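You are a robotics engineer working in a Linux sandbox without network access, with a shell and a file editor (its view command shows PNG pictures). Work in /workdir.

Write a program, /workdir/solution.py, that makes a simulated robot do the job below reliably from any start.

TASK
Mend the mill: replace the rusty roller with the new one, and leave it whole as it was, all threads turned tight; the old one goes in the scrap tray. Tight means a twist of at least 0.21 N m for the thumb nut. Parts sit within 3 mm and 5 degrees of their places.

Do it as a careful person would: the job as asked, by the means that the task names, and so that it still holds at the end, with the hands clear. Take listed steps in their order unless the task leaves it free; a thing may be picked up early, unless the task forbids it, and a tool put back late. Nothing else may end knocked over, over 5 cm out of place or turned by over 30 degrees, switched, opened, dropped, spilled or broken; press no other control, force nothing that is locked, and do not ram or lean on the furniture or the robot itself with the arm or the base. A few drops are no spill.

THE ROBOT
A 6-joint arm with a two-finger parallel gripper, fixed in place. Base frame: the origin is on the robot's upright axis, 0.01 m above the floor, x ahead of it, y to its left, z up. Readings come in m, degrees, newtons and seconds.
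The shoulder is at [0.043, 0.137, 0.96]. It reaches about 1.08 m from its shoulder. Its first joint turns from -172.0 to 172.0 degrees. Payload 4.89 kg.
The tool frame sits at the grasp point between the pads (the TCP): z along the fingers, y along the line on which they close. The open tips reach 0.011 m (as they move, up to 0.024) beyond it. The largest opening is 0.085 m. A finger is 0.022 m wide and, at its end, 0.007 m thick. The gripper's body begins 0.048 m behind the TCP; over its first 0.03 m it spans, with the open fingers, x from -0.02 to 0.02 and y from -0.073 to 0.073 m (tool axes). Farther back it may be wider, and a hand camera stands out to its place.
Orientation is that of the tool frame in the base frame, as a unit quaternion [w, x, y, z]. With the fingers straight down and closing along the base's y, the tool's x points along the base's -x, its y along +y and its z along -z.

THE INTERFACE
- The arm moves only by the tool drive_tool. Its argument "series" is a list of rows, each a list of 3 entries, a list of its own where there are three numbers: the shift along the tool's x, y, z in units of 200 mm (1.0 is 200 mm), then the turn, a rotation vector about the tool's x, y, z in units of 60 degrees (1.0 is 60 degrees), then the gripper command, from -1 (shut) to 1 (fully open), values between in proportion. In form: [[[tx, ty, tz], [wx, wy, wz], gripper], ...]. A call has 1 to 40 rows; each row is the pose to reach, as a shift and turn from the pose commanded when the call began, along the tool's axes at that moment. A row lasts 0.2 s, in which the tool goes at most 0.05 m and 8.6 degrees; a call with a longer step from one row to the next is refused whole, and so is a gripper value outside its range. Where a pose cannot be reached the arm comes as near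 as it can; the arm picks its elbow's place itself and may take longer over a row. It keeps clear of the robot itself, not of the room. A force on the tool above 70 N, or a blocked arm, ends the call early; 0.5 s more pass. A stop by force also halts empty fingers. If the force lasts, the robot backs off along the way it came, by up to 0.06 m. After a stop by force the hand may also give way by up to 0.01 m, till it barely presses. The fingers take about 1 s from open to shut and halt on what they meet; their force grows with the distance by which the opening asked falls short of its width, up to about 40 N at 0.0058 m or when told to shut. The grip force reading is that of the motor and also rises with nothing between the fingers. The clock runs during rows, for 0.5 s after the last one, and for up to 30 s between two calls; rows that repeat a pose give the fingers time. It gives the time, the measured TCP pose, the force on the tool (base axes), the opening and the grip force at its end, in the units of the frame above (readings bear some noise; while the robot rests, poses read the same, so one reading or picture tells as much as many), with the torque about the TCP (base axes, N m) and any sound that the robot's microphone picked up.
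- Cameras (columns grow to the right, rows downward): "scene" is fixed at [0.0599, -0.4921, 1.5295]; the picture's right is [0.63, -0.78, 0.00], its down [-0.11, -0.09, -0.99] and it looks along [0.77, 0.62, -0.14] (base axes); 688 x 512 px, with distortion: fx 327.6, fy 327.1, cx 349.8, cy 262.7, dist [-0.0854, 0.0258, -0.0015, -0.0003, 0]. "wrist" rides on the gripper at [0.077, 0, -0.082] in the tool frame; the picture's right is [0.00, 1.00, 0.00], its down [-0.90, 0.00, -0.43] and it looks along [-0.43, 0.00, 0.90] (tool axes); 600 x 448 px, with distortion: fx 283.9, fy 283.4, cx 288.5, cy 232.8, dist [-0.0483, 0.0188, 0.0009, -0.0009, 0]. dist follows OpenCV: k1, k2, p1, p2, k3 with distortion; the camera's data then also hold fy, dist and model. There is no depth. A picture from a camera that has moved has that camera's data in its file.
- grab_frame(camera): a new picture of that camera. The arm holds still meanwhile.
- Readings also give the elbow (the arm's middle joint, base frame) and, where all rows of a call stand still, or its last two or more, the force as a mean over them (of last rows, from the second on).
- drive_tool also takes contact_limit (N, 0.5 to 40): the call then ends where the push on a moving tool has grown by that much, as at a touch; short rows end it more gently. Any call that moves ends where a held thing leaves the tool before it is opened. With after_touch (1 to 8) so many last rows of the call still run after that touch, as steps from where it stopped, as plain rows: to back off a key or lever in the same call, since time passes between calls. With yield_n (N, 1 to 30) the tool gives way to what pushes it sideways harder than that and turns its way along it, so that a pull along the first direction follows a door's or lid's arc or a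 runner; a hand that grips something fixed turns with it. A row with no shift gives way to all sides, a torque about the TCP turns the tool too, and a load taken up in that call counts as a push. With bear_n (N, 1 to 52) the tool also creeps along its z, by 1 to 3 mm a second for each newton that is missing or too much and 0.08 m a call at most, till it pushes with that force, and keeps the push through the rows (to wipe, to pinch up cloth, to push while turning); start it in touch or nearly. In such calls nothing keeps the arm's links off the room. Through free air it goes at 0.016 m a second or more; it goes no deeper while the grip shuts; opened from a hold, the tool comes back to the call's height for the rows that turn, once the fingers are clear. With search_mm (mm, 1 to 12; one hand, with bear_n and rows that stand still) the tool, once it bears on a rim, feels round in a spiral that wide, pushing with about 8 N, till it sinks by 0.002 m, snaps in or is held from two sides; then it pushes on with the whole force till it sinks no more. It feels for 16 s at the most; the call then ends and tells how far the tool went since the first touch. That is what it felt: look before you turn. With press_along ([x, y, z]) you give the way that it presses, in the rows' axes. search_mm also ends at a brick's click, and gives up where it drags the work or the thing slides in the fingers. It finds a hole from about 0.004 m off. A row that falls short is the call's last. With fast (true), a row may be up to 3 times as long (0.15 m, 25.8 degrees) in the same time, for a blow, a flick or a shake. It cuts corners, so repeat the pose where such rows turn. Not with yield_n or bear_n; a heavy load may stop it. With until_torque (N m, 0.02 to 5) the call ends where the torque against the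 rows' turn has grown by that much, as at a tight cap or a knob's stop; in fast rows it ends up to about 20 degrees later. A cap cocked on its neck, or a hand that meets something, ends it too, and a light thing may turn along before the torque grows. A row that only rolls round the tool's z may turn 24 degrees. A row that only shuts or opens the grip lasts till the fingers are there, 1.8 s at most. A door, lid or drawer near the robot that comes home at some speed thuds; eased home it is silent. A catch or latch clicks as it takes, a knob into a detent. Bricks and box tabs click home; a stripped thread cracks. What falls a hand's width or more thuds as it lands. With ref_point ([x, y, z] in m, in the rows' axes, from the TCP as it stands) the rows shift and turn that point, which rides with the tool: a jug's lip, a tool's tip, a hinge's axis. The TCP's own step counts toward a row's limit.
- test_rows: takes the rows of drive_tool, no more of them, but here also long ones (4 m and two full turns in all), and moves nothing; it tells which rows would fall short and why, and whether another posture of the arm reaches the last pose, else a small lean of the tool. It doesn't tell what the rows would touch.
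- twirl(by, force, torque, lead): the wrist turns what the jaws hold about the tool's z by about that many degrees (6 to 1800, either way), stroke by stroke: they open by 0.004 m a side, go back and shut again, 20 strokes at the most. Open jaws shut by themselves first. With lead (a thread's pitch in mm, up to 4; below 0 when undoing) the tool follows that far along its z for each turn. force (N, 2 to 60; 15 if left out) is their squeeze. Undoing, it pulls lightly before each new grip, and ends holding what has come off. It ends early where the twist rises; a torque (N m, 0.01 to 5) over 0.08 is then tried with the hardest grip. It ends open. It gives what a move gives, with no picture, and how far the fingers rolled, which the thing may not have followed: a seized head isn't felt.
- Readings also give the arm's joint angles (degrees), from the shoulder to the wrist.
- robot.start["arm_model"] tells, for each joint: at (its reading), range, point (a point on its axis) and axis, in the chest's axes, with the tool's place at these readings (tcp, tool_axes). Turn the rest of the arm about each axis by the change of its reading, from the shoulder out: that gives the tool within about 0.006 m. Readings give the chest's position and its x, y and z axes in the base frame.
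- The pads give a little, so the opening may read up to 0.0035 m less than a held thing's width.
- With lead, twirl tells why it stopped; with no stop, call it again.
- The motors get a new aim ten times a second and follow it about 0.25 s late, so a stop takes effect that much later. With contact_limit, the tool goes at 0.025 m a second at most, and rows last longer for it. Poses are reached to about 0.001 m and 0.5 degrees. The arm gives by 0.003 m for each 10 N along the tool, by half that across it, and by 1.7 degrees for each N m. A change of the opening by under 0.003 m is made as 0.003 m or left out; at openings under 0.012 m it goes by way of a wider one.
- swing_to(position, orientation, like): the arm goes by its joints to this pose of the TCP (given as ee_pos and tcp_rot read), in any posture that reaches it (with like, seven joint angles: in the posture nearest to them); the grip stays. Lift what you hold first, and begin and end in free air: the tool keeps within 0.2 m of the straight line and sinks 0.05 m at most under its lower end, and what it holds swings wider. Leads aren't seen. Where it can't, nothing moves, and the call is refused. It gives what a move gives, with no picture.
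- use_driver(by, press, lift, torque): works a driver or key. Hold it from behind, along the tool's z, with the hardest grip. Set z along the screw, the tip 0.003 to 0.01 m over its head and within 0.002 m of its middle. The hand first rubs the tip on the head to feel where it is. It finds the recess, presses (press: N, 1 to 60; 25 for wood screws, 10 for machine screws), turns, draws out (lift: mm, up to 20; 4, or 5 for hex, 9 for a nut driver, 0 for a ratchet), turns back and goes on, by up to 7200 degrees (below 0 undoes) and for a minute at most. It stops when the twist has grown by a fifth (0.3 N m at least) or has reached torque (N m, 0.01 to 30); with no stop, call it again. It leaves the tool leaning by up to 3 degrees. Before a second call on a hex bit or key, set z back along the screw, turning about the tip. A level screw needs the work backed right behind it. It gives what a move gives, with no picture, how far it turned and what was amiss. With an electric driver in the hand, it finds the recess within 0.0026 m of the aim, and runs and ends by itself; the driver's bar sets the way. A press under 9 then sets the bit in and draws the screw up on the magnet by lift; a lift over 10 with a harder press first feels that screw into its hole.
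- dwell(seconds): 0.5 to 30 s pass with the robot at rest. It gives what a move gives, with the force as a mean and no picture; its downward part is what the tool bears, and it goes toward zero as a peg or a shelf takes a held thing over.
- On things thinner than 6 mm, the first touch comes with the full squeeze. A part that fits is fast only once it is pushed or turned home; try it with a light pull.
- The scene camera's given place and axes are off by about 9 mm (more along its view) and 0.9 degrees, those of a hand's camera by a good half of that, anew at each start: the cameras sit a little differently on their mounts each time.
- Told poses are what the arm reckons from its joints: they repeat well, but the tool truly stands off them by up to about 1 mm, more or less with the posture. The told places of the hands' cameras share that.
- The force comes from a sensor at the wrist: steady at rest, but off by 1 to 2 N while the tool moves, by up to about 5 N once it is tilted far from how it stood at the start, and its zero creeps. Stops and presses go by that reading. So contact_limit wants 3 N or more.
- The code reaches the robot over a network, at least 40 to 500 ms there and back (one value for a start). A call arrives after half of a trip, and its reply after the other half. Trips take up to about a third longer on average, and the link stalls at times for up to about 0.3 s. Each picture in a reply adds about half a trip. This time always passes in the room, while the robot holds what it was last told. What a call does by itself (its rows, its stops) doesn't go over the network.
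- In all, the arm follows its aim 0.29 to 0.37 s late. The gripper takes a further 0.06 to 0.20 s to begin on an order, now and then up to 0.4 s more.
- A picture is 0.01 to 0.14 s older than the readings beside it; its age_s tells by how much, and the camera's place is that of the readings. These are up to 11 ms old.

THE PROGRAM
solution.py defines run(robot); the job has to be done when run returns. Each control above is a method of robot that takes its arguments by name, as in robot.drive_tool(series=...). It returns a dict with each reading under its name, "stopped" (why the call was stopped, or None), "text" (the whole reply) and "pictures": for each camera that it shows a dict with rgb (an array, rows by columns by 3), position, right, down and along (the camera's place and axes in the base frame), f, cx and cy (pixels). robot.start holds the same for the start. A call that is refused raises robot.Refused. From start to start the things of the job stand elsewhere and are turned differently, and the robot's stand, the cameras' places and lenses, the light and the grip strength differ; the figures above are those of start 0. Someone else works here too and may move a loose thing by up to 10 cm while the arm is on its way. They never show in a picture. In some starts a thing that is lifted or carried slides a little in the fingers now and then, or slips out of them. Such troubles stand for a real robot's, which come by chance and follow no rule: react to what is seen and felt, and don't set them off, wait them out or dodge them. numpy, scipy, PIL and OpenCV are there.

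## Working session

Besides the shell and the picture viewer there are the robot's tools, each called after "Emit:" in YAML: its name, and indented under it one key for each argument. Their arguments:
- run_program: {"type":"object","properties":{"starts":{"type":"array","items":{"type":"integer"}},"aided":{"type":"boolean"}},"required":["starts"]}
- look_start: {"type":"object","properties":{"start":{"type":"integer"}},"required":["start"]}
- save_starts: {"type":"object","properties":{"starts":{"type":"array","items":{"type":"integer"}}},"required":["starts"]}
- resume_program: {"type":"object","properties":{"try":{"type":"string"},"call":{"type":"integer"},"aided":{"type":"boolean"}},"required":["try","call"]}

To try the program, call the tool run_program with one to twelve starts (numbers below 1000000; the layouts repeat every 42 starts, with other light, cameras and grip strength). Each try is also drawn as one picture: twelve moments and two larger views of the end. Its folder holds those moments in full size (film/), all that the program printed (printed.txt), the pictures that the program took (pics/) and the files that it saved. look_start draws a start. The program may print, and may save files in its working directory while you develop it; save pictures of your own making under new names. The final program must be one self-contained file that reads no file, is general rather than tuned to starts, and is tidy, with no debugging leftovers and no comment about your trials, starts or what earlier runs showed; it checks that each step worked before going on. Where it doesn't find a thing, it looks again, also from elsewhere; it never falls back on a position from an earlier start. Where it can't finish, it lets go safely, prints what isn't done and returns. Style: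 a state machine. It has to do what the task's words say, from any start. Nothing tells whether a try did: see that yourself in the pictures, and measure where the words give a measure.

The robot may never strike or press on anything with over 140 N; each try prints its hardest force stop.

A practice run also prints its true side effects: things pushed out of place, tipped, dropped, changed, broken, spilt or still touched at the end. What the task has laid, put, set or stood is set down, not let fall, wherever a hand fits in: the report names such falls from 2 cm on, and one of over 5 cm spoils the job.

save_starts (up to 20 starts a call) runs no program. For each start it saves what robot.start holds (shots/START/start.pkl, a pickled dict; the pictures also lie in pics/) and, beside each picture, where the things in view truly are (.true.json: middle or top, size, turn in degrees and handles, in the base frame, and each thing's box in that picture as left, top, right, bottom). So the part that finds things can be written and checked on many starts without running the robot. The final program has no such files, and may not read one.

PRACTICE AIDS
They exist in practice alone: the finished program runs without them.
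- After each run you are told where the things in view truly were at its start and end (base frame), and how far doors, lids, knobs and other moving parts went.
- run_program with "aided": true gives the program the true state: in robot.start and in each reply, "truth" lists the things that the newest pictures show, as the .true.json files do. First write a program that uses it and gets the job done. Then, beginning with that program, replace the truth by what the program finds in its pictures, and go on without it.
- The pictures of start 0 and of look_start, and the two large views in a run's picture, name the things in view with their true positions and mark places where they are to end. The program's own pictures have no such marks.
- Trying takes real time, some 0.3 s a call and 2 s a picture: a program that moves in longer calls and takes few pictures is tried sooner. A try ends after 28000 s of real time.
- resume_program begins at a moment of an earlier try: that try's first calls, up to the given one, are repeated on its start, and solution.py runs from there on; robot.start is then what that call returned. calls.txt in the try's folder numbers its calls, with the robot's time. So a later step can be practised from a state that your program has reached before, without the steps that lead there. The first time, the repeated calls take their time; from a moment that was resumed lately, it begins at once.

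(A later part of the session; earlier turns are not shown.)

Emit:
run_program:
  starts: [10,18,22,24,26,40,41,21,4,8,35,27]

```text
start 10: the program ran to its end; ended at 35 s after 20 calls; force stops 0; side effects: none; picture: runs/017_start10/film.png
truly, at the start (base frame, m): drive roller middle [0.537, 0.556, 0.831], turned -26.0 degrees; roller middle [0.489, 0.553, 0.82], turned -41.0 degrees; roller middle [0.806, 0.313, 0.778], turned 75.0 degrees; bridge plate middle [0.526, 0.543, 0.872], turned -41.0 degrees; bronze bush middle [0.537, 0.556, 0.877], turned -41.0 degrees; bronze bush middle [0.489, 0.553, 0.877], turned -41.0 degrees; bronze bush middle [0.54, 0.508, 0.877], turned -41.0 degrees; mill crank middle [0.519, 0.519, 0.926], turned -116.0 degrees; thumb nut middle [0.459, 0.601, 0.885], turned -41.0 degrees; thumb nut middle [0.592, 0.485, 0.885], turned -41.0 degrees; rusty roller middle [0.54, 0.508, 0.82], turned -41.0 degrees
truly, at the end (base frame, m): drive roller middle [0.537, 0.556, 0.831], turned -26.0 degrees; roller middle [0.489, 0.553, 0.82], turned -41.0 degrees; roller middle [0.806, 0.313, 0.778], turned 75.0 degrees; bridge plate middle [0.526, 0.543, 0.872], turned -41.0 degrees; bronze bush middle [0.537, 0.556, 0.877], turned -41.0 degrees; bronze bush middle [0.489, 0.553, 0.877], turned -41.0 degrees; bronze bush middle [0.54, 0.508, 0.877], turned -41.0 degrees; mill crank middle [0.519, 0.519, 0.926], turned -116.0 degrees; thumb nut middle [0.459, 0.601, 0.885], turned -41.0 degrees; thumb nut middle [0.592, 0.485, 0.885], turned -41.0 degrees; rusty roller middle [0.54, 0.508, 0.82], turned -41.0 degrees; scrap tray top [0.864, 0.259, 0.741], turned -43.0 degrees
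0 1.01 1.04 [528. 534. 873.] 139 [525.3 542.7 872.4] -41.1 [ 4.8  1.9 -2.   0.1  0.5 -0.1  0.1] 0.76

start 18: the program crashed; ended at 2 s after 1 calls; force stops 0; side effects: none; picture: runs/017_start18/film.png
truly, at the start (base frame, m): roller middle [0.136, 0.695, 0.827], turned 0.0 degrees; roller middle [0.318, 0.648, 0.768], turned 131.0 degrees; bridge plate middle [0.17, 0.712, 0.879], turned 0.0 degrees; bronze bush middle [0.136, 0.695, 0.884], turned 0.0 degrees; bronze bush middle [0.204, 0.695, 0.884], turned 0.0 degrees; mill crank middle [0.18, 0.69, 0.933], turned -75.0 degrees; thumb nut middle [0.082, 0.712, 0.892], turned 0.0 degrees; thumb nut middle [0.258, 0.712, 0.892], turned 0.0 degrees; rusty roller middle [0.204, 0.695, 0.827], turned 0.0 degrees; scrap tray top [0.557, 0.648, 0.748], turned -3.0 degrees
truly, at the end (base frame, m): roller middle [0.136, 0.695, 0.827], turned 0.0 degrees; roller middle [0.318, 0.648, 0.768], turned 131.0 degrees; bridge plate middle [0.17, 0.712, 0.879], turned 0.0 degrees; bronze bush middle [0.17, 0.729, 0.884], turned 0.0 degrees; bronze bush middle [0.136, 0.695, 0.884], turned 0.0 degrees; bronze bush middle [0.204, 0.695, 0.884], turned 0.0 degrees; mill crank middle [0.18, 0.69, 0.933], turned -75.0 degrees; thumb nut middle [0.082, 0.712, 0.892], turned 0.0 degrees; thumb nut middle [0.258, 0.712, 0.892], turned 0.0 degrees; rusty roller middle [0.204, 0.695, 0.827], turned 0.0 degrees; scrap tray top [0.557, 0.648, 0.748], turned -3.0 degrees
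Traceback (most recent call last):
  File "solution.py", line 665, in run
    a.go(Pose(home, down(out + turn, 20)))
    ~~~~^^^^^^^^^^^^^^^^^^^^^^^^^^^^^^^^^^
  File "solution.py", line 208, in go
    raise Trouble('a move ended early: ' + (self.stopped or 'out of reach'))
<run_path>.Trouble: a move ended early: out of reach

start 22: the program crashed; ended at 2 s after 1 calls; force stops 0; side effects: none; picture: runs/017_start22/film.png
truly, at the start (base frame, m): drive roller middle [0.089, 0.884, 0.825], turned 20.0 degrees; roller middle [0.058, 0.847, 0.814], turned 5.0 degrees; roller middle [0.227, 0.847, 0.778], turned 46.0 degrees; bridge plate middle [0.09, 0.867, 0.866], turned 5.0 degrees; bronze bush middle [0.089, 0.884, 0.871], turned 5.0 degrees; bronze bush middle [0.058, 0.847, 0.871], turned 5.0 degrees; bronze bush middle [0.126, 0.853, 0.871], turned 5.0 degrees; mill crank middle [0.103, 0.846, 0.92], turned -70.0 degrees; thumb nut middle [0.003, 0.86, 0.879], turned 5.0 degrees; thumb nut middle [0.178, 0.875, 0.879], turned 5.0 degrees; rusty roller middle [0.126, 0.853, 0.814], turned 5.0 degrees; scrap tray top [0.481, 0.892, 0.735], turned 14.0 degrees
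truly, at the end (base frame, m): drive roller middle [0.089, 0.884, 0.825], turned 20.0 degrees; roller middle [0.058, 0.847, 0.814], turned 5.0 degrees; roller middle [0.227, 0.847, 0.778], turned 46.0 degrees; bridge plate middle [0.09, 0.867, 0.866], turned 5.0 degrees; bronze bush middle [0.089, 0.884, 0.871], turned 5.0 degrees; bronze bush middle [0.058, 0.847, 0.871], turned 5.0 degrees; bronze bush middle [0.126, 0.853, 0.871], turned 5.0 degrees; mill crank middle [0.103, 0.846, 0.92], turned -70.0 degrees; thumb nut middle [0.003, 0.86, 0.879], turned 5.0 degrees; thumb nut middle [0.178, 0.875, 0.879], turned 5.0 degrees; rusty roller middle [0.126, 0.853, 0.814], turned 5.0 degrees; scrap tray top [0.481, 0.892, 0.735], turned 14.0 degrees
Traceback (most recent call last):
  File "solution.py", line 665, in run
    a.go(Pose(home, down(out + turn, 20)))
    ~~~~^^^^^^^^^^^^^^^^^^^^^^^^^^^^^^^^^^
  File "solution.py", line 208, in go
    raise Trouble('a move ended early: ' + (self.stopped or 'out of reach'))
<run_path>.Trouble: a move ended early: out of reach

start 24: the program ran to its end; ended at 35 s after 20 calls; force stops 0; side effects: none; picture: runs/017_start24/film.png
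truly, at the start (base frame, m): drive roller middle [0.535, 0.511, 0.835], turned -27.0 degrees; roller middle [0.487, 0.508, 0.824], turned -42.0 degrees; roller middle [0.586, 0.345, 0.766], turned -77.0 degrees; bridge plate middle [0.524, 0.498, 0.876], turned -42.0 degrees; bronze bush middle [0.487, 0.508, 0.881], turned -42.0 degrees; bronze bush middle [0.538, 0.463, 0.881], turned -42.0 degrees; mill crank middle [0.517, 0.474, 0.93], turned -117.0 degrees; thumb nut middle [0.459, 0.557, 0.889], turned -42.0 degrees; thumb nut middle [0.589, 0.439, 0.889], turned -42.0 degrees; rusty roller middle [0.538, 0.463, 0.824], turned -42.0 degrees; scrap tray top [0.773, 0.206, 0.745], turned -18.0 degrees
truly, at the end (base frame, m): drive roller middle [0.535, 0.511, 0.835], turned -27.0 degrees; roller middle [0.487, 0.508, 0.824], turned -42.0 degrees; roller middle [0.586, 0.345, 0.766], turned -77.0 degrees; bridge plate middle [0.524, 0.498, 0.876], turned -42.0 degrees; bronze bush middle [0.487, 0.508, 0.881], turned -42.0 degrees; bronze bush middle [0.538, 0.463, 0.881], turned -42.0 degrees; mill crank middle [0.517, 0.474, 0.93], turned -117.0 degrees; thumb nut middle [0.459, 0.557, 0.889], turned -42.0 degrees; thumb nut middle [0.589, 0.439, 0.889], turned -42.0 degrees; rusty roller middle [0.538, 0.463, 0.824], turned -42.0 degrees; scrap tray top [0.773, 0.206, 0.745], turned -18.0 degrees; scrap tray middle [0.773, 0.206, 0.756], turned -18.0 degrees
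0 1.17 1.09 [519. 498. 884.] 138 [523.9 497.5 876.3] -42.2 [-6.5 -0.4  0.5  0.6  0.3 -0.3  0.1] 0.78

start 26: the program ran to its end; ended at 44 s after 24 calls; force stops 0; side effects: none; picture: runs/017_start26/film.png
truly, at the start (base frame, m): roller middle [0.504, 0.528, 0.83], turned -38.0 degrees; roller middle [0.624, 0.275, 0.772], turned -26.0 degrees; bridge plate middle [0.542, 0.52, 0.882], turned -38.0 degrees; bronze bush middle [0.552, 0.533, 0.887], turned -38.0 degrees; bronze bush middle [0.504, 0.528, 0.887], turned -38.0 degrees; mill crank middle [0.536, 0.496, 0.935], turned -113.0 degrees; thumb nut middle [0.473, 0.574, 0.895], turned -38.0 degrees; thumb nut middle [0.61, 0.465, 0.895], turned -38.0 degrees; rusty roller middle [0.558, 0.485, 0.83], turned -38.0 degrees; scrap tray top [0.824, 0.297, 0.751], turned -29.0 degrees
truly, at the end (base frame, m): drive roller middle [0.552, 0.533, 0.84], turned -23.0 degrees; roller middle [0.504, 0.528, 0.83], turned -38.0 degrees; roller middle [0.624, 0.275, 0.772], turned -26.0 degrees; bridge plate middle [0.542, 0.52, 0.882], turned -38.0 degrees; bronze bush middle [0.552, 0.533, 0.887], turned -38.0 degrees; bronze bush middle [0.504, 0.528, 0.887], turned -38.0 degrees; bronze bush middle [0.558, 0.485, 0.887], turned -38.0 degrees; mill crank middle [0.536, 0.496, 0.935], turned -113.0 degrees; thumb nut middle [0.473, 0.574, 0.895], turned -38.0 degrees; thumb nut middle [0.61, 0.465, 0.895], turned -38.0 degrees; rusty roller middle [0.558, 0.485, 0.83], turned -38.0 degrees; scrap tray top [0.824, 0.297, 0.751], turned -29.0 degrees; scrap tray middle [0.824, 0.297, 0.762], turned -29.0 degrees
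50 0.89 1.04 [549. 515. 888.] 141 [541.6 519.9 882.7] -38.5 [ 6.1 -8.1 -2.4 -0.5  0.7 -0.3  0.4] 0.73

start 40: the program ran to its end; ended at 34 s after 20 calls; force stops 0; side effects: none; picture: runs/017_start40/film.png
truly, at the start (base frame, m): drive roller middle [0.076, 0.72, 0.843], turned 15.0 degrees; roller middle [0.042, 0.686, 0.833], turned 0.0 degrees; roller middle [0.341, 0.776, 0.775], turned 167.0 degrees; bridge plate middle [0.076, 0.703, 0.885], turned 0.0 degrees; bronze bush middle [0.076, 0.72, 0.89], turned 0.0 degrees; bronze bush middle [0.042, 0.686, 0.89], turned 0.0 degrees; bronze bush middle [0.11, 0.685, 0.89], turned 0.0 degrees; mill crank middle [0.086, 0.68, 0.938], turned -75.0 degrees; thumb nut middle [-0.012, 0.703, 0.898], turned 0.0 degrees; thumb nut middle [0.164, 0.702, 0.898], turned 0.0 degrees; rusty roller middle [0.11, 0.685, 0.833], turned 0.0 degrees; scrap tray top [0.43, 0.652, 0.754], turned -6.0 degrees
truly, at the end (base frame, m): drive roller middle [0.076, 0.72, 0.843], turned 15.0 degrees; roller middle [0.042, 0.686, 0.833], turned 0.0 degrees; roller middle [0.341, 0.776, 0.775], turned 167.0 degrees; bridge plate middle [0.076, 0.703, 0.885], turned 0.0 degrees; bronze bush middle [0.076, 0.72, 0.89], turned 0.0 degrees; bronze bush middle [0.042, 0.686, 0.89], turned 0.0 degrees; bronze bush middle [0.11, 0.685, 0.89], turned 0.0 degrees; mill crank middle [0.086, 0.68, 0.938], turned -75.0 degrees; thumb nut middle [-0.012, 0.703, 0.898], turned 0.0 degrees; thumb nut middle [0.164, 0.702, 0.898], turned 0.0 degrees; rusty roller middle [0.11, 0.685, 0.833], turned 0.0 degrees; scrap tray top [0.43, 0.652, 0.754], turned -6.0 degrees; scrap tray middle [0.43, 0.652, 0.765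], turned -6.0 degrees
0 1.16 1.14 [ 73. 699. 886.] 0 [ 75.4 702.9 885.8] -0.2 [-3.4  4.6 -7.3  0.7 -0.   0.1  0.5] 0.83

start 41: the program ran to its end; ended at 67 s after 32 calls; force stops 0; side effects: none; picture: runs/017_start41/film.png
truly, at the start (base frame, m): drive roller middle [0.126, 0.724, 0.838], turned 16.0 degrees; roller middle [0.092, 0.69, 0.828], turned 1.0 degrees; roller middle [0.262, 0.586, 0.769], turned -29.0 degrees; bridge plate middle [0.126, 0.707, 0.88], turned 1.0 degrees; bronze bush middle [0.126, 0.724, 0.885], turned 1.0 degrees; bronze bush middle [0.092, 0.69, 0.885], turned 1.0 degrees; bronze bush middle [0.16, 0.691, 0.885], turned 1.0 degrees; mill crank middle [0.137, 0.685, 0.934], turned -74.0 degrees; thumb nut middle [0.038, 0.706, 0.893], turned 1.0 degrees; thumb nut middle [0.214, 0.708, 0.893], turned 1.0 degrees; rusty roller middle [0.16, 0.691, 0.828], turned 1.0 degrees; scrap tray top [0.495, 0.703, 0.749], turned -26.0 degrees
truly, at the end (base frame, m): drive roller middle [0.126, 0.724, 0.838], turned 16.0 degrees; roller middle [0.092, 0.69, 0.828], turned 1.0 degrees; roller middle [0.262, 0.586, 0.769], turned -29.0 degrees; bridge plate middle [0.126, 0.707, 0.88], turned 1.0 degrees; bronze bush middle [0.092, 0.69, 0.885], turned 1.0 degrees; bronze bush middle [0.16, 0.691, 0.885], turned 1.0 degrees; mill crank middle [0.137, 0.685, 0.934], turned -74.0 degrees; thumb nut middle [0.038, 0.706, 0.893], turned 1.0 degrees; thumb nut middle [0.214, 0.708, 0.893], turned 1.0 degrees; rusty roller middle [0.16, 0.691, 0.828], turned 1.0 degrees; scrap tray top [0.495, 0.703, 0.749], turned -26.0 degrees; scrap tray middle [0.495, 0.703, 0.76], turned -26.0 degrees
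0 0.87 0.81 [125. 700. 889.] 1 50 0.91 0.81 [126. 701. 889.] 1 [125.4 707.3 879.5] 0.5 [ 1.4  1.2  2.8  0.5 -0.   0.4  0.2] 0.8

start 21: the program crashed; ended at 2 s after 1 calls; force stops 0; side effects: none; picture: runs/017_start21/film.png
truly, at the start (base frame, m): drive roller middle [0.665, 0.578, 0.828], turned -28.0 degrees; roller middle [0.617, 0.576, 0.817], turned -43.0 degrees; roller middle [0.529, 0.541, 0.802], turned 88.0 degrees; bridge plate middle [0.654, 0.566, 0.869], turned -43.0 degrees; bronze bush middle [0.665, 0.578, 0.874], turned -43.0 degrees; bronze bush middle [0.617, 0.576, 0.874], turned -43.0 degrees; bronze bush middle [0.667, 0.53, 0.874], turned -43.0 degrees; mill crank middle [0.646, 0.542, 0.923], turned -118.0 degrees; thumb nut middle [0.589, 0.626, 0.882], turned -43.0 degrees; thumb nut middle [0.718, 0.506, 0.882], turned -43.0 degrees; rusty roller middle [0.667, 0.53, 0.817], turned -43.0 degrees; scrap tray top [0.7, 0.357, 0.738], turned 48.0 degrees
truly, at the end (base frame, m): drive roller middle [0.665, 0.578, 0.828], turned -28.0 degrees; roller middle [0.617, 0.576, 0.817], turned -43.0 degrees; roller middle [0.529, 0.541, 0.802], turned 88.0 degrees; bridge plate middle [0.654, 0.566, 0.869], turned -43.0 degrees; bronze bush middle [0.665, 0.578, 0.874], turned -43.0 degrees; bronze bush middle [0.617, 0.576, 0.874], turned -43.0 degrees; bronze bush middle [0.667, 0.53, 0.874], turned -43.0 degrees; mill crank middle [0.646, 0.542, 0.923], turned -118.0 degrees; thumb nut middle [0.589, 0.626, 0.882], turned -43.0 degrees; thumb nut middle [0.718, 0.506, 0.882], turned -43.0 degrees; rusty roller middle [0.667, 0.53, 0.817], turned -43.0 degrees; scrap tray top [0.7, 0.357, 0.738],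 turned 48.0 degrees
Traceback (most recent call last):
  File "solution.py", line 665, in run
    a.go(Pose(home, down(out + turn, 20)))
    ~~~~^^^^^^^^^^^^^^^^^^^^^^^^^^^^^^^^^^
  File "solution.py", line 208, in go
    raise Trouble('a move ended early: ' + (self.stopped or 'out of reach'))
<run_path>.Trouble: a move ended early: out of reach

start 4: the program ran to its end; ended at 34 s after 20 calls; force stops 0; side effects: none; picture: runs/017_start4/film.png
truly, at the start (base frame, m): drive roller middle [0.474, -0.624, 0.83], turned -161.0 degrees; roller middle [0.505, -0.588, 0.819], turned -176.0 degrees; roller middle [0.275, -0.526, 0.804], turned -177.0 degrees; bridge plate middle [0.473, -0.607, 0.871], turned -176.0 degrees; bronze bush middle [0.474, -0.624, 0.876], turned -176.0 degrees; bronze bush middle [0.505, -0.588, 0.876], turned -176.0 degrees; bronze bush middle [0.438, -0.592, 0.876], turned -176.0 degrees; mill crank middle [0.461, -0.585, 0.925], turned 109.0 degrees; thumb nut middle [0.56, -0.601, 0.884], turned -176.0 degrees; thumb nut middle [0.385, -0.613, 0.884], turned -176.0 degrees; rusty roller middle [0.438, -0.592, 0.819], turned -176.0 degrees; scrap tray top [0.114, -0.715, 0.74], turned -155.0 degrees
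truly, at the end (base frame, m): drive roller middle [0.474, -0.624, 0.83], turned -161.0 degrees; roller middle [0.505, -0.588, 0.819], turned -176.0 degrees; roller middle [0.275, -0.526, 0.804], turned -177.0 degrees; bridge plate middle [0.473, -0.607, 0.871], turned -176.0 degrees; bronze bush middle [0.474, -0.624, 0.876], turned -176.0 degrees; bronze bush middle [0.505, -0.588, 0.876], turned -176.0 degrees; bronze bush middle [0.438, -0.592, 0.876], turned -176.0 degrees; mill crank middle [0.461, -0.585, 0.925], turned 109.0 degrees; thumb nut middle [0.56, -0.601, 0.884], turned -176.0 degrees; thumb nut middle [0.385, -0.613, 0.884], turned -176.0 degrees; rusty roller middle [0.438, -0.592, 0.819], turned -176.0 degrees; scrap tray top [0.114, -0.715, 0.74], turned -155.0 degrees
0 1.07 1.08 [ 467. -609.  868.] 4 [ 472.6 -606.4  871.3] -176.0 [ 4.2  1.2 -3.4 -0.   0.4  0.4  0.2] 0.8

start 8: the program ran to its end; ended at 34 s after 20 calls; force stops 0; side effects: none; picture: runs/017_start8/film.png
truly, at the start (base frame, m): drive roller middle [0.873, -0.152, 0.83], turned -76.0 degrees; roller middle [0.84, -0.117, 0.82], turned -91.0 degrees; roller middle [0.968, -0.289, 0.805], turned -157.0 degrees; bridge plate middle [0.856, -0.151, 0.872], turned -91.0 degrees; bronze bush middle [0.84, -0.117, 0.877], turned -91.0 degrees; bronze bush middle [0.838, -0.185, 0.877], turned -91.0 degrees; mill crank middle [0.833, -0.161, 0.926], turned -166.0 degrees; thumb nut middle [0.858, -0.063, 0.885], turned -91.0 degrees; thumb nut middle [0.854, -0.239, 0.885], turned -91.0 degrees; rusty roller middle [0.838, -0.185, 0.82], turned -91.0 degrees; scrap tray top [0.886, -0.529, 0.741], turned -81.0 degrees
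truly, at the end (base frame, m): drive roller middle [0.873, -0.152, 0.83], turned -76.0 degrees; roller middle [0.84, -0.117, 0.82], turned -91.0 degrees; roller middle [0.968, -0.289, 0.805], turned -157.0 degrees; bridge plate middle [0.856, -0.151, 0.872], turned -91.0 degrees; bronze bush middle [0.873, -0.152, 0.877], turned -91.0 degrees; bronze bush middle [0.84, -0.117, 0.877], turned -91.0 degrees; bronze bush middle [0.838, -0.185, 0.877], turned -91.0 degrees; mill crank middle [0.833, -0.161, 0.926], turned -166.0 degrees; thumb nut middle [0.858, -0.063, 0.885], turned -91.0 degrees; thumb nut middle [0.854, -0.239, 0.885], turned -91.0 degrees; rusty roller middle [0.838, -0.185, 0.82], turned -91.0 degrees; scrap tray top [0.886, -0.529, 0.741], turned -81.0 degrees; scrap tray middle [0.886, -0.529, 0.752], turned -81.0 degrees
0 1.06 1.09 [ 850. -152.  869.] 89 [ 856.3 -151.4  872.9] -91.3 [ 0.6  2.6 -3.2 -0.3  0.2 -0.2 -0.1] 0.77

start 35: the program ran to its end; ended at 33 s after 20 calls; force stops 0; side effects: none; picture: runs/017_start35/film.png
truly, at the start (base frame, m): drive roller middle [0.555, 0.663, 0.824], turned -23.0 degrees; roller middle [0.507, 0.657, 0.813], turned -38.0 degrees; roller middle [0.376, 0.598, 0.798], turned 138.0 degrees; bridge plate middle [0.545, 0.649, 0.865], turned -38.0 degrees; bronze bush middle [0.555, 0.663, 0.87], turned -38.0 degrees; bronze bush middle [0.507, 0.657, 0.87], turned -38.0 degrees; bronze bush middle [0.561, 0.615, 0.87], turned -38.0 degrees; mill crank middle [0.539, 0.625, 0.919], turned -113.0 degrees; thumb nut middle [0.475, 0.704, 0.878], turned -38.0 degrees; thumb nut middle [0.614, 0.595, 0.878], turned -38.0 degrees; rusty roller middle [0.561, 0.615,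 0.813], turned -38.0 degrees; scrap tray top [0.79, 0.408, 0.734], turned 141.0 degrees
truly, at the end (base frame, m): drive roller middle [0.555, 0.663, 0.824], turned -23.0 degrees; roller middle [0.507, 0.657, 0.813], turned -38.0 degrees; roller middle [0.376, 0.598, 0.798], turned 138.0 degrees; bridge plate middle [0.545, 0.649, 0.865], turned -38.0 degrees; bronze bush middle [0.555, 0.663, 0.87], turned -38.0 degrees; bronze bush middle [0.507, 0.657, 0.87], turned -38.0 degrees; bronze bush middle [0.561, 0.615, 0.87], turned -38.0 degrees; mill crank middle [0.539, 0.625, 0.919], turned -113.0 degrees; thumb nut middle [0.475, 0.704, 0.878], turned -38.0 degrees; thumb nut middle [0.614, 0.595, 0.878], turned -38.0 degrees; rusty roller middle [0.561, 0.615, 0.813], turned -38.0 degrees; scrap tray top [0.79, 0.408, 0.734], turned 141.0 degrees; scrap tray middle [0.79, 0.408, 0.745], turned 141.0 degrees
0 0.96 1.08 [546. 643. 862.] 142 [544.7 649.  867. ] -38.2 [  3.    5.7 -11.4   0.3   0.1   0.    0.1] 0.8

start 27: the program ran to its end; ended at 35 s after 20 calls; force stops 0; side effects: none; picture: runs/017_start27/film.png
truly, at the start (base frame, m): roller middle [0.045, 0.734, 0.824], turned 4.0 degrees; roller middle [0.037, 0.849, 0.809], turned -20.0 degrees; bridge plate middle [0.077, 0.753, 0.877], turned 4.0 degrees; bronze bush middle [0.076, 0.77, 0.882], turned 4.0 degrees; bronze bush middle [0.045, 0.734, 0.882], turned 4.0 degrees; bronze bush middle [0.112, 0.739, 0.882], turned 4.0 degrees; mill crank middle [0.089, 0.732, 0.93], turned -71.0 degrees; thumb nut middle [-0.01, 0.747, 0.89], turned 4.0 degrees; thumb nut middle [0.165, 0.759, 0.89], turned 4.0 degrees; rusty roller middle [0.112, 0.739, 0.824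], turned 4.0 degrees; scrap tray top [0.431, 0.743, 0.746], turned -5.0 degrees
truly, at the end (base frame, m): drive roller middle [0.076, 0.77, 0.835], turned 19.0 degrees; roller middle [0.045, 0.734, 0.824], turned 4.0 degrees; roller middle [0.037, 0.849, 0.809], turned -20.0 degrees; bridge plate middle [0.077, 0.753, 0.877], turned 4.0 degrees; bronze bush middle [0.076, 0.77, 0.882], turned 4.0 degrees; bronze bush middle [0.045, 0.734, 0.882], turned 4.0 degrees; bronze bush middle [0.112, 0.739, 0.882], turned 4.0 degrees; mill crank middle [0.089, 0.732, 0.93], turned -71.0 degrees; thumb nut middle [-0.01, 0.747, 0.89], turned 4.0 degrees; thumb nut middle [0.165, 0.759, 0.89], turned 4.0 degrees; rusty roller middle [0.112, 0.739, 0.824], turned 4.0 degrees; scrap tray top [0.431, 0.743, 0.746], turned -5.0 degrees; scrap tray middle [0.431, 0.743, 0.757], turned -5.0 degrees
0 0.93 1.05 [ 79. 749. 877.] -177 [ 78.1 753.5 877.6] 3.8 [ 3.4 -3.6 -4.6 -0.7 -0.4 -0.   0. ] 0.78
```

```bash
cd /workdir && ls && cat src/a_head.py src/b_arm.py
```

```text
dev
pics
runs
shots
solution.py
src
start0
summ.py
"""Mend the cane mill: swap the rusty roller for the new one.

Lengths are in mm, angles in degrees, forces in N.  The mill frame has its origin in the middle
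of the seated bridge plate, x along the plate towards the rusty roller's end, and z up.
"""
import cv2
import numpy as np
from scipy.ndimage import map_coordinates
from scipy.optimize import least_squares, minimize
from scipy.spatial.transform import Rotation

X, Y, Z = np.eye(3)


class Trouble(Exception):
    """A step did not work."""


class Slipped(Trouble):
    """The part has left the fingers."""


def vec(*values):
    return np.array(values, float)


def norm(v):
    return float(np.linalg.norm(v))


def unit(v):
    v = np.asarray(v, float)
    return v / np.maximum(np.linalg.norm(v, axis=-1, keepdims=True), 1e-9)


def wrap(angle, period=360.0):
    return (angle + period / 2) % period - period / 2


def rot(vector):
    return Rotation.from_rotvec(np.array(vector, float), degrees=True).as_matrix()


def rotvec(matrix):
    return Rotation.from_matrix(matrix).as_rotvec(degrees=True)


def bearing(v):
    return float(np.degrees(np.arctan2(v[1], v[0])))


def angle_between(a, b):
    return float(np.degrees(np.arccos(np.clip(unit(a) @ unit(b), -1, 1))))


def aligning(a, b):
    """The smallest rotation that takes direction a to direction b."""
    return rot(unit(np.cross(a, b)) * angle_between(a, b))


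def down(heading, pitch=0.0):
    """Tool axes with the fingers down and the camera facing `heading`; pitch swings the tips that way."""
    return rot(Z * heading) @ rot(-Y * pitch) @ np.diag([-1.0, 1.0, -1.0])


class Pose:
    """A place and axes.  `a @ b` chains poses; `a(points)` maps points out of the frame."""

    def __init__(self, p=(0, 0, 0), R=None):
        self.p = np.array(p, float)
        self.R = np.eye(3) if R is None else R

    def __call__(self, points):
        return np.asarray(points, float) @ self.R.T + self.p

    def __matmul__(self, other):
        return Pose(self(other.p), self.R @ other.R)

    def inv(self):
        return Pose(-self.p @ self.R, self.R.T)

    def shifted(self, by):
        return Pose(self.p + by, self.R)

    def raised(self, height):
        return self.shifted(Z * height)

    def at_height(self, z):
        return self.raised(z - self.p[2])

    def spun(self, angle):
        return Pose(self.p, self.R @ rot(Z * angle))

    @property
    def axis(self):
        return self.R[:, 2]

    @property
    def yaw(self):
        return bearing(self.R[:, 0])

    @property
    def tilt(self):
        return angle_between(self.axis, Z)


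# ---------------------------------------------------------------- the arm

class Kinematics:
    """Closed-form joint angles for the posture that the arm starts in."""

    def __init__(self, start):
        model = start['arm_model']
        point, axis = np.array(model['point']) * 1000, np.array(model['axis'])
        self.origin = np.array(start['chest position']) * 1000 + point[0]
        across = axis[1]

        def span(a, b):
            return norm(np.cross(b - a, across))

        self.upper, self.fore = span(point[1], point[3]), span(point[3], point[4])
        self.side = float((point[5] - point[0]) @ across)
        self.knuckle = abs(float((point[6] - point[5]) @ axis[5]))
        self.hand = abs(float((np.array(model['tcp']) * 1000 - point[5]) @ axis[6]))

    def solve(self, pose):
        """Joint angles, the reach to spare and the joints' places, or None."""
        wrist = pose.p - self.hand * pose.axis - self.origin
        radius = norm(wrist[:2])
        if radius < self.side + 60:
            return None
        swing = bearing(wrist) - np.degrees(np.arcsin(self.side / radius))
        out, across = rot(Z * swing).T[:2]
        knuckle = unit(np.cross(pose.axis, across))
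        end = wrist - self.knuckle * knuckle - self.side * across
        length = norm(end)
        reach = min(length, self.upper + self.fore)
        lift = np.arctan2(end[2], end @ out) + np.arccos(
            np.clip((self.upper ** 2 + reach ** 2 - self.fore ** 2) / (2 * self.upper * reach), -1, 1))
        elbow = self.upper * (np.cos(lift) * out + np.sin(lift) * Z)
        fore = end - elbow
        nod = 90 + np.degrees(np.arctan2(knuckle[2], knuckle @ out) - np.arctan2(fore[2], fore @ out))
        return dict(swing=wrap(swing), nod=nod, bend=angle_between(across, pose.axis),
                    roll=np.degrees(np.arctan2(pose.R[:, 1] @ knuckle, -pose.R[:, 0] @ knuckle)),
                    spare=self.upper + self.fore - length, length=length,
                    chain=self.origin + np.array([elbow, end, end + self.side * across, wrist]))

    def reaches(self, pose, spare=3.0, roll=172.0):
        s = self.solve(pose)
        return bool(s and s['spare'] > spare and s['length'] > 300 and abs(s['swing']) < 165
                    and 35 < s['bend'] < 145 and 10 < s['nod'] < 235 and abs(s['roll']) <= roll)


class Arm:
    """Moves of the tool in the base frame; every reply is checked."""

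    def __init__(self, robot):
        self.robot = robot
        self.kin = Kinematics(robot.start)
        self.read(robot.start)
        self.aim = self.pose
        self.opening = 0.0 if self.squeeze > 10 else min(self.width, 85.0)

    def read(self, reply):
        w, x, y, z = reply['tcp_rot']
        self.pose = Pose(np.array(reply['ee_pos']) * 1000, Rotation.from_quat([x, y, z, w]).as_matrix())
        self.force = np.array(reply.get('mean force', reply['contact_force']), float)
        self.torque = np.array(reply['torque'], float)
        self.width = reply['gripper_width'] * 1000
        self.squeeze = reply['gripper_force']
        self.roll = reply['joint angles'][-1]
        self.text = reply['text']
        self.stopped = reply['stopped'] or ''
        self.fell_short = 'out of reach' in self.text

    def drive(self, poses, **options):
        """Runs the poses as rows; true if they ran to their end."""
        for first in range(0, len(poses), 40):
            part = poses[first:first + 40]
            steps = [self.aim.inv() @ pose for pose in part]
            rows = [[(s.p / 200).tolist(), (rotvec(s.R) / 60).tolist(), self.opening / 42.5 - 1] for s in steps]
            self.read(self.robot.drive_tool(series=rows, **options))
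            if self.stopped or self.fell_short:
                self.aim = self.pose
                if 'left the tool' in self.stopped:
                    raise Slipped('the part slipped out of the fingers')
                return False
            self.aim = part[-1]
        return True

    def path(self, goal, step, turn):
        """Rows along the straight line, with the wrist rolling the way that its range allows."""
        start = self.aim
        solved = self.kin.solve(goal)
        spin = (solved['roll'] if solved else self.roll) - self.roll
        lean = rotvec(goal.R @ rot(-Z * spin) @ start.R.T)
        whole = max(norm(lean + spin * rot(lean * t) @ start.axis) for t in (0, 0.5, 1))
        count = max(1, int(np.ceil(max(norm(goal.p - start.p) / step, whole / turn))))
        shares = np.arange(1, count + 1) / count
        if step > 10 and count > 1:
            shares = np.r_[0.3 / count, shares[:-1], 1 - 0.3 / count, 1]
        return [Pose(start.p + t * (goal.p - start.p), rot(lean * t) @ start.R @ rot(Z * spin * t)) for t in shares]

    def go(self, goal, step=35.0, turn=8.0, within=2.0):
        """A move through free air, trimmed until the tool reads `within` so many mm of the goal."""
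        for attempt in range(5):
            if not self.drive(self.path(goal, step, turn)):
                raise Trouble('a move ended early: ' + (self.stopped or 'out of reach'))
            error = self.pose.inv() @ goal
            if norm(error.p) <= within and norm(rotvec(error.R)) <= max(within * 0.6, 0.25):
                return
            if attempt < 4:
                self.aim = self.pose

    def feel(self, goal, limit=5.0, step=2.0):
        """A guarded move; true if it met something."""
        rows = self.path(goal, step, 2.0)
        done = self.drive(rows + rows[-1:], contact_limit=limit)
        if self.fell_short:
            raise Trouble('a guarded move is out of reach')
        return not done

    def nudge(self, by, step=2.0, rest=2):
        """Shifts the aim whatever the tool bears, and lets the force settle."""
        rows = self.path(self.aim.shifted(by), step, 8.0)
        return self.drive(rows + rows[-1:] * rest)

    def jaws(self, opening):
        self.opening = float(np.clip(opening, 0, 85))
        self.drive([self.aim] * 3)

    def picture(self, camera='wrist'):
        return self.robot.grab_frame(camera=camera)['pictures'][camera]
```

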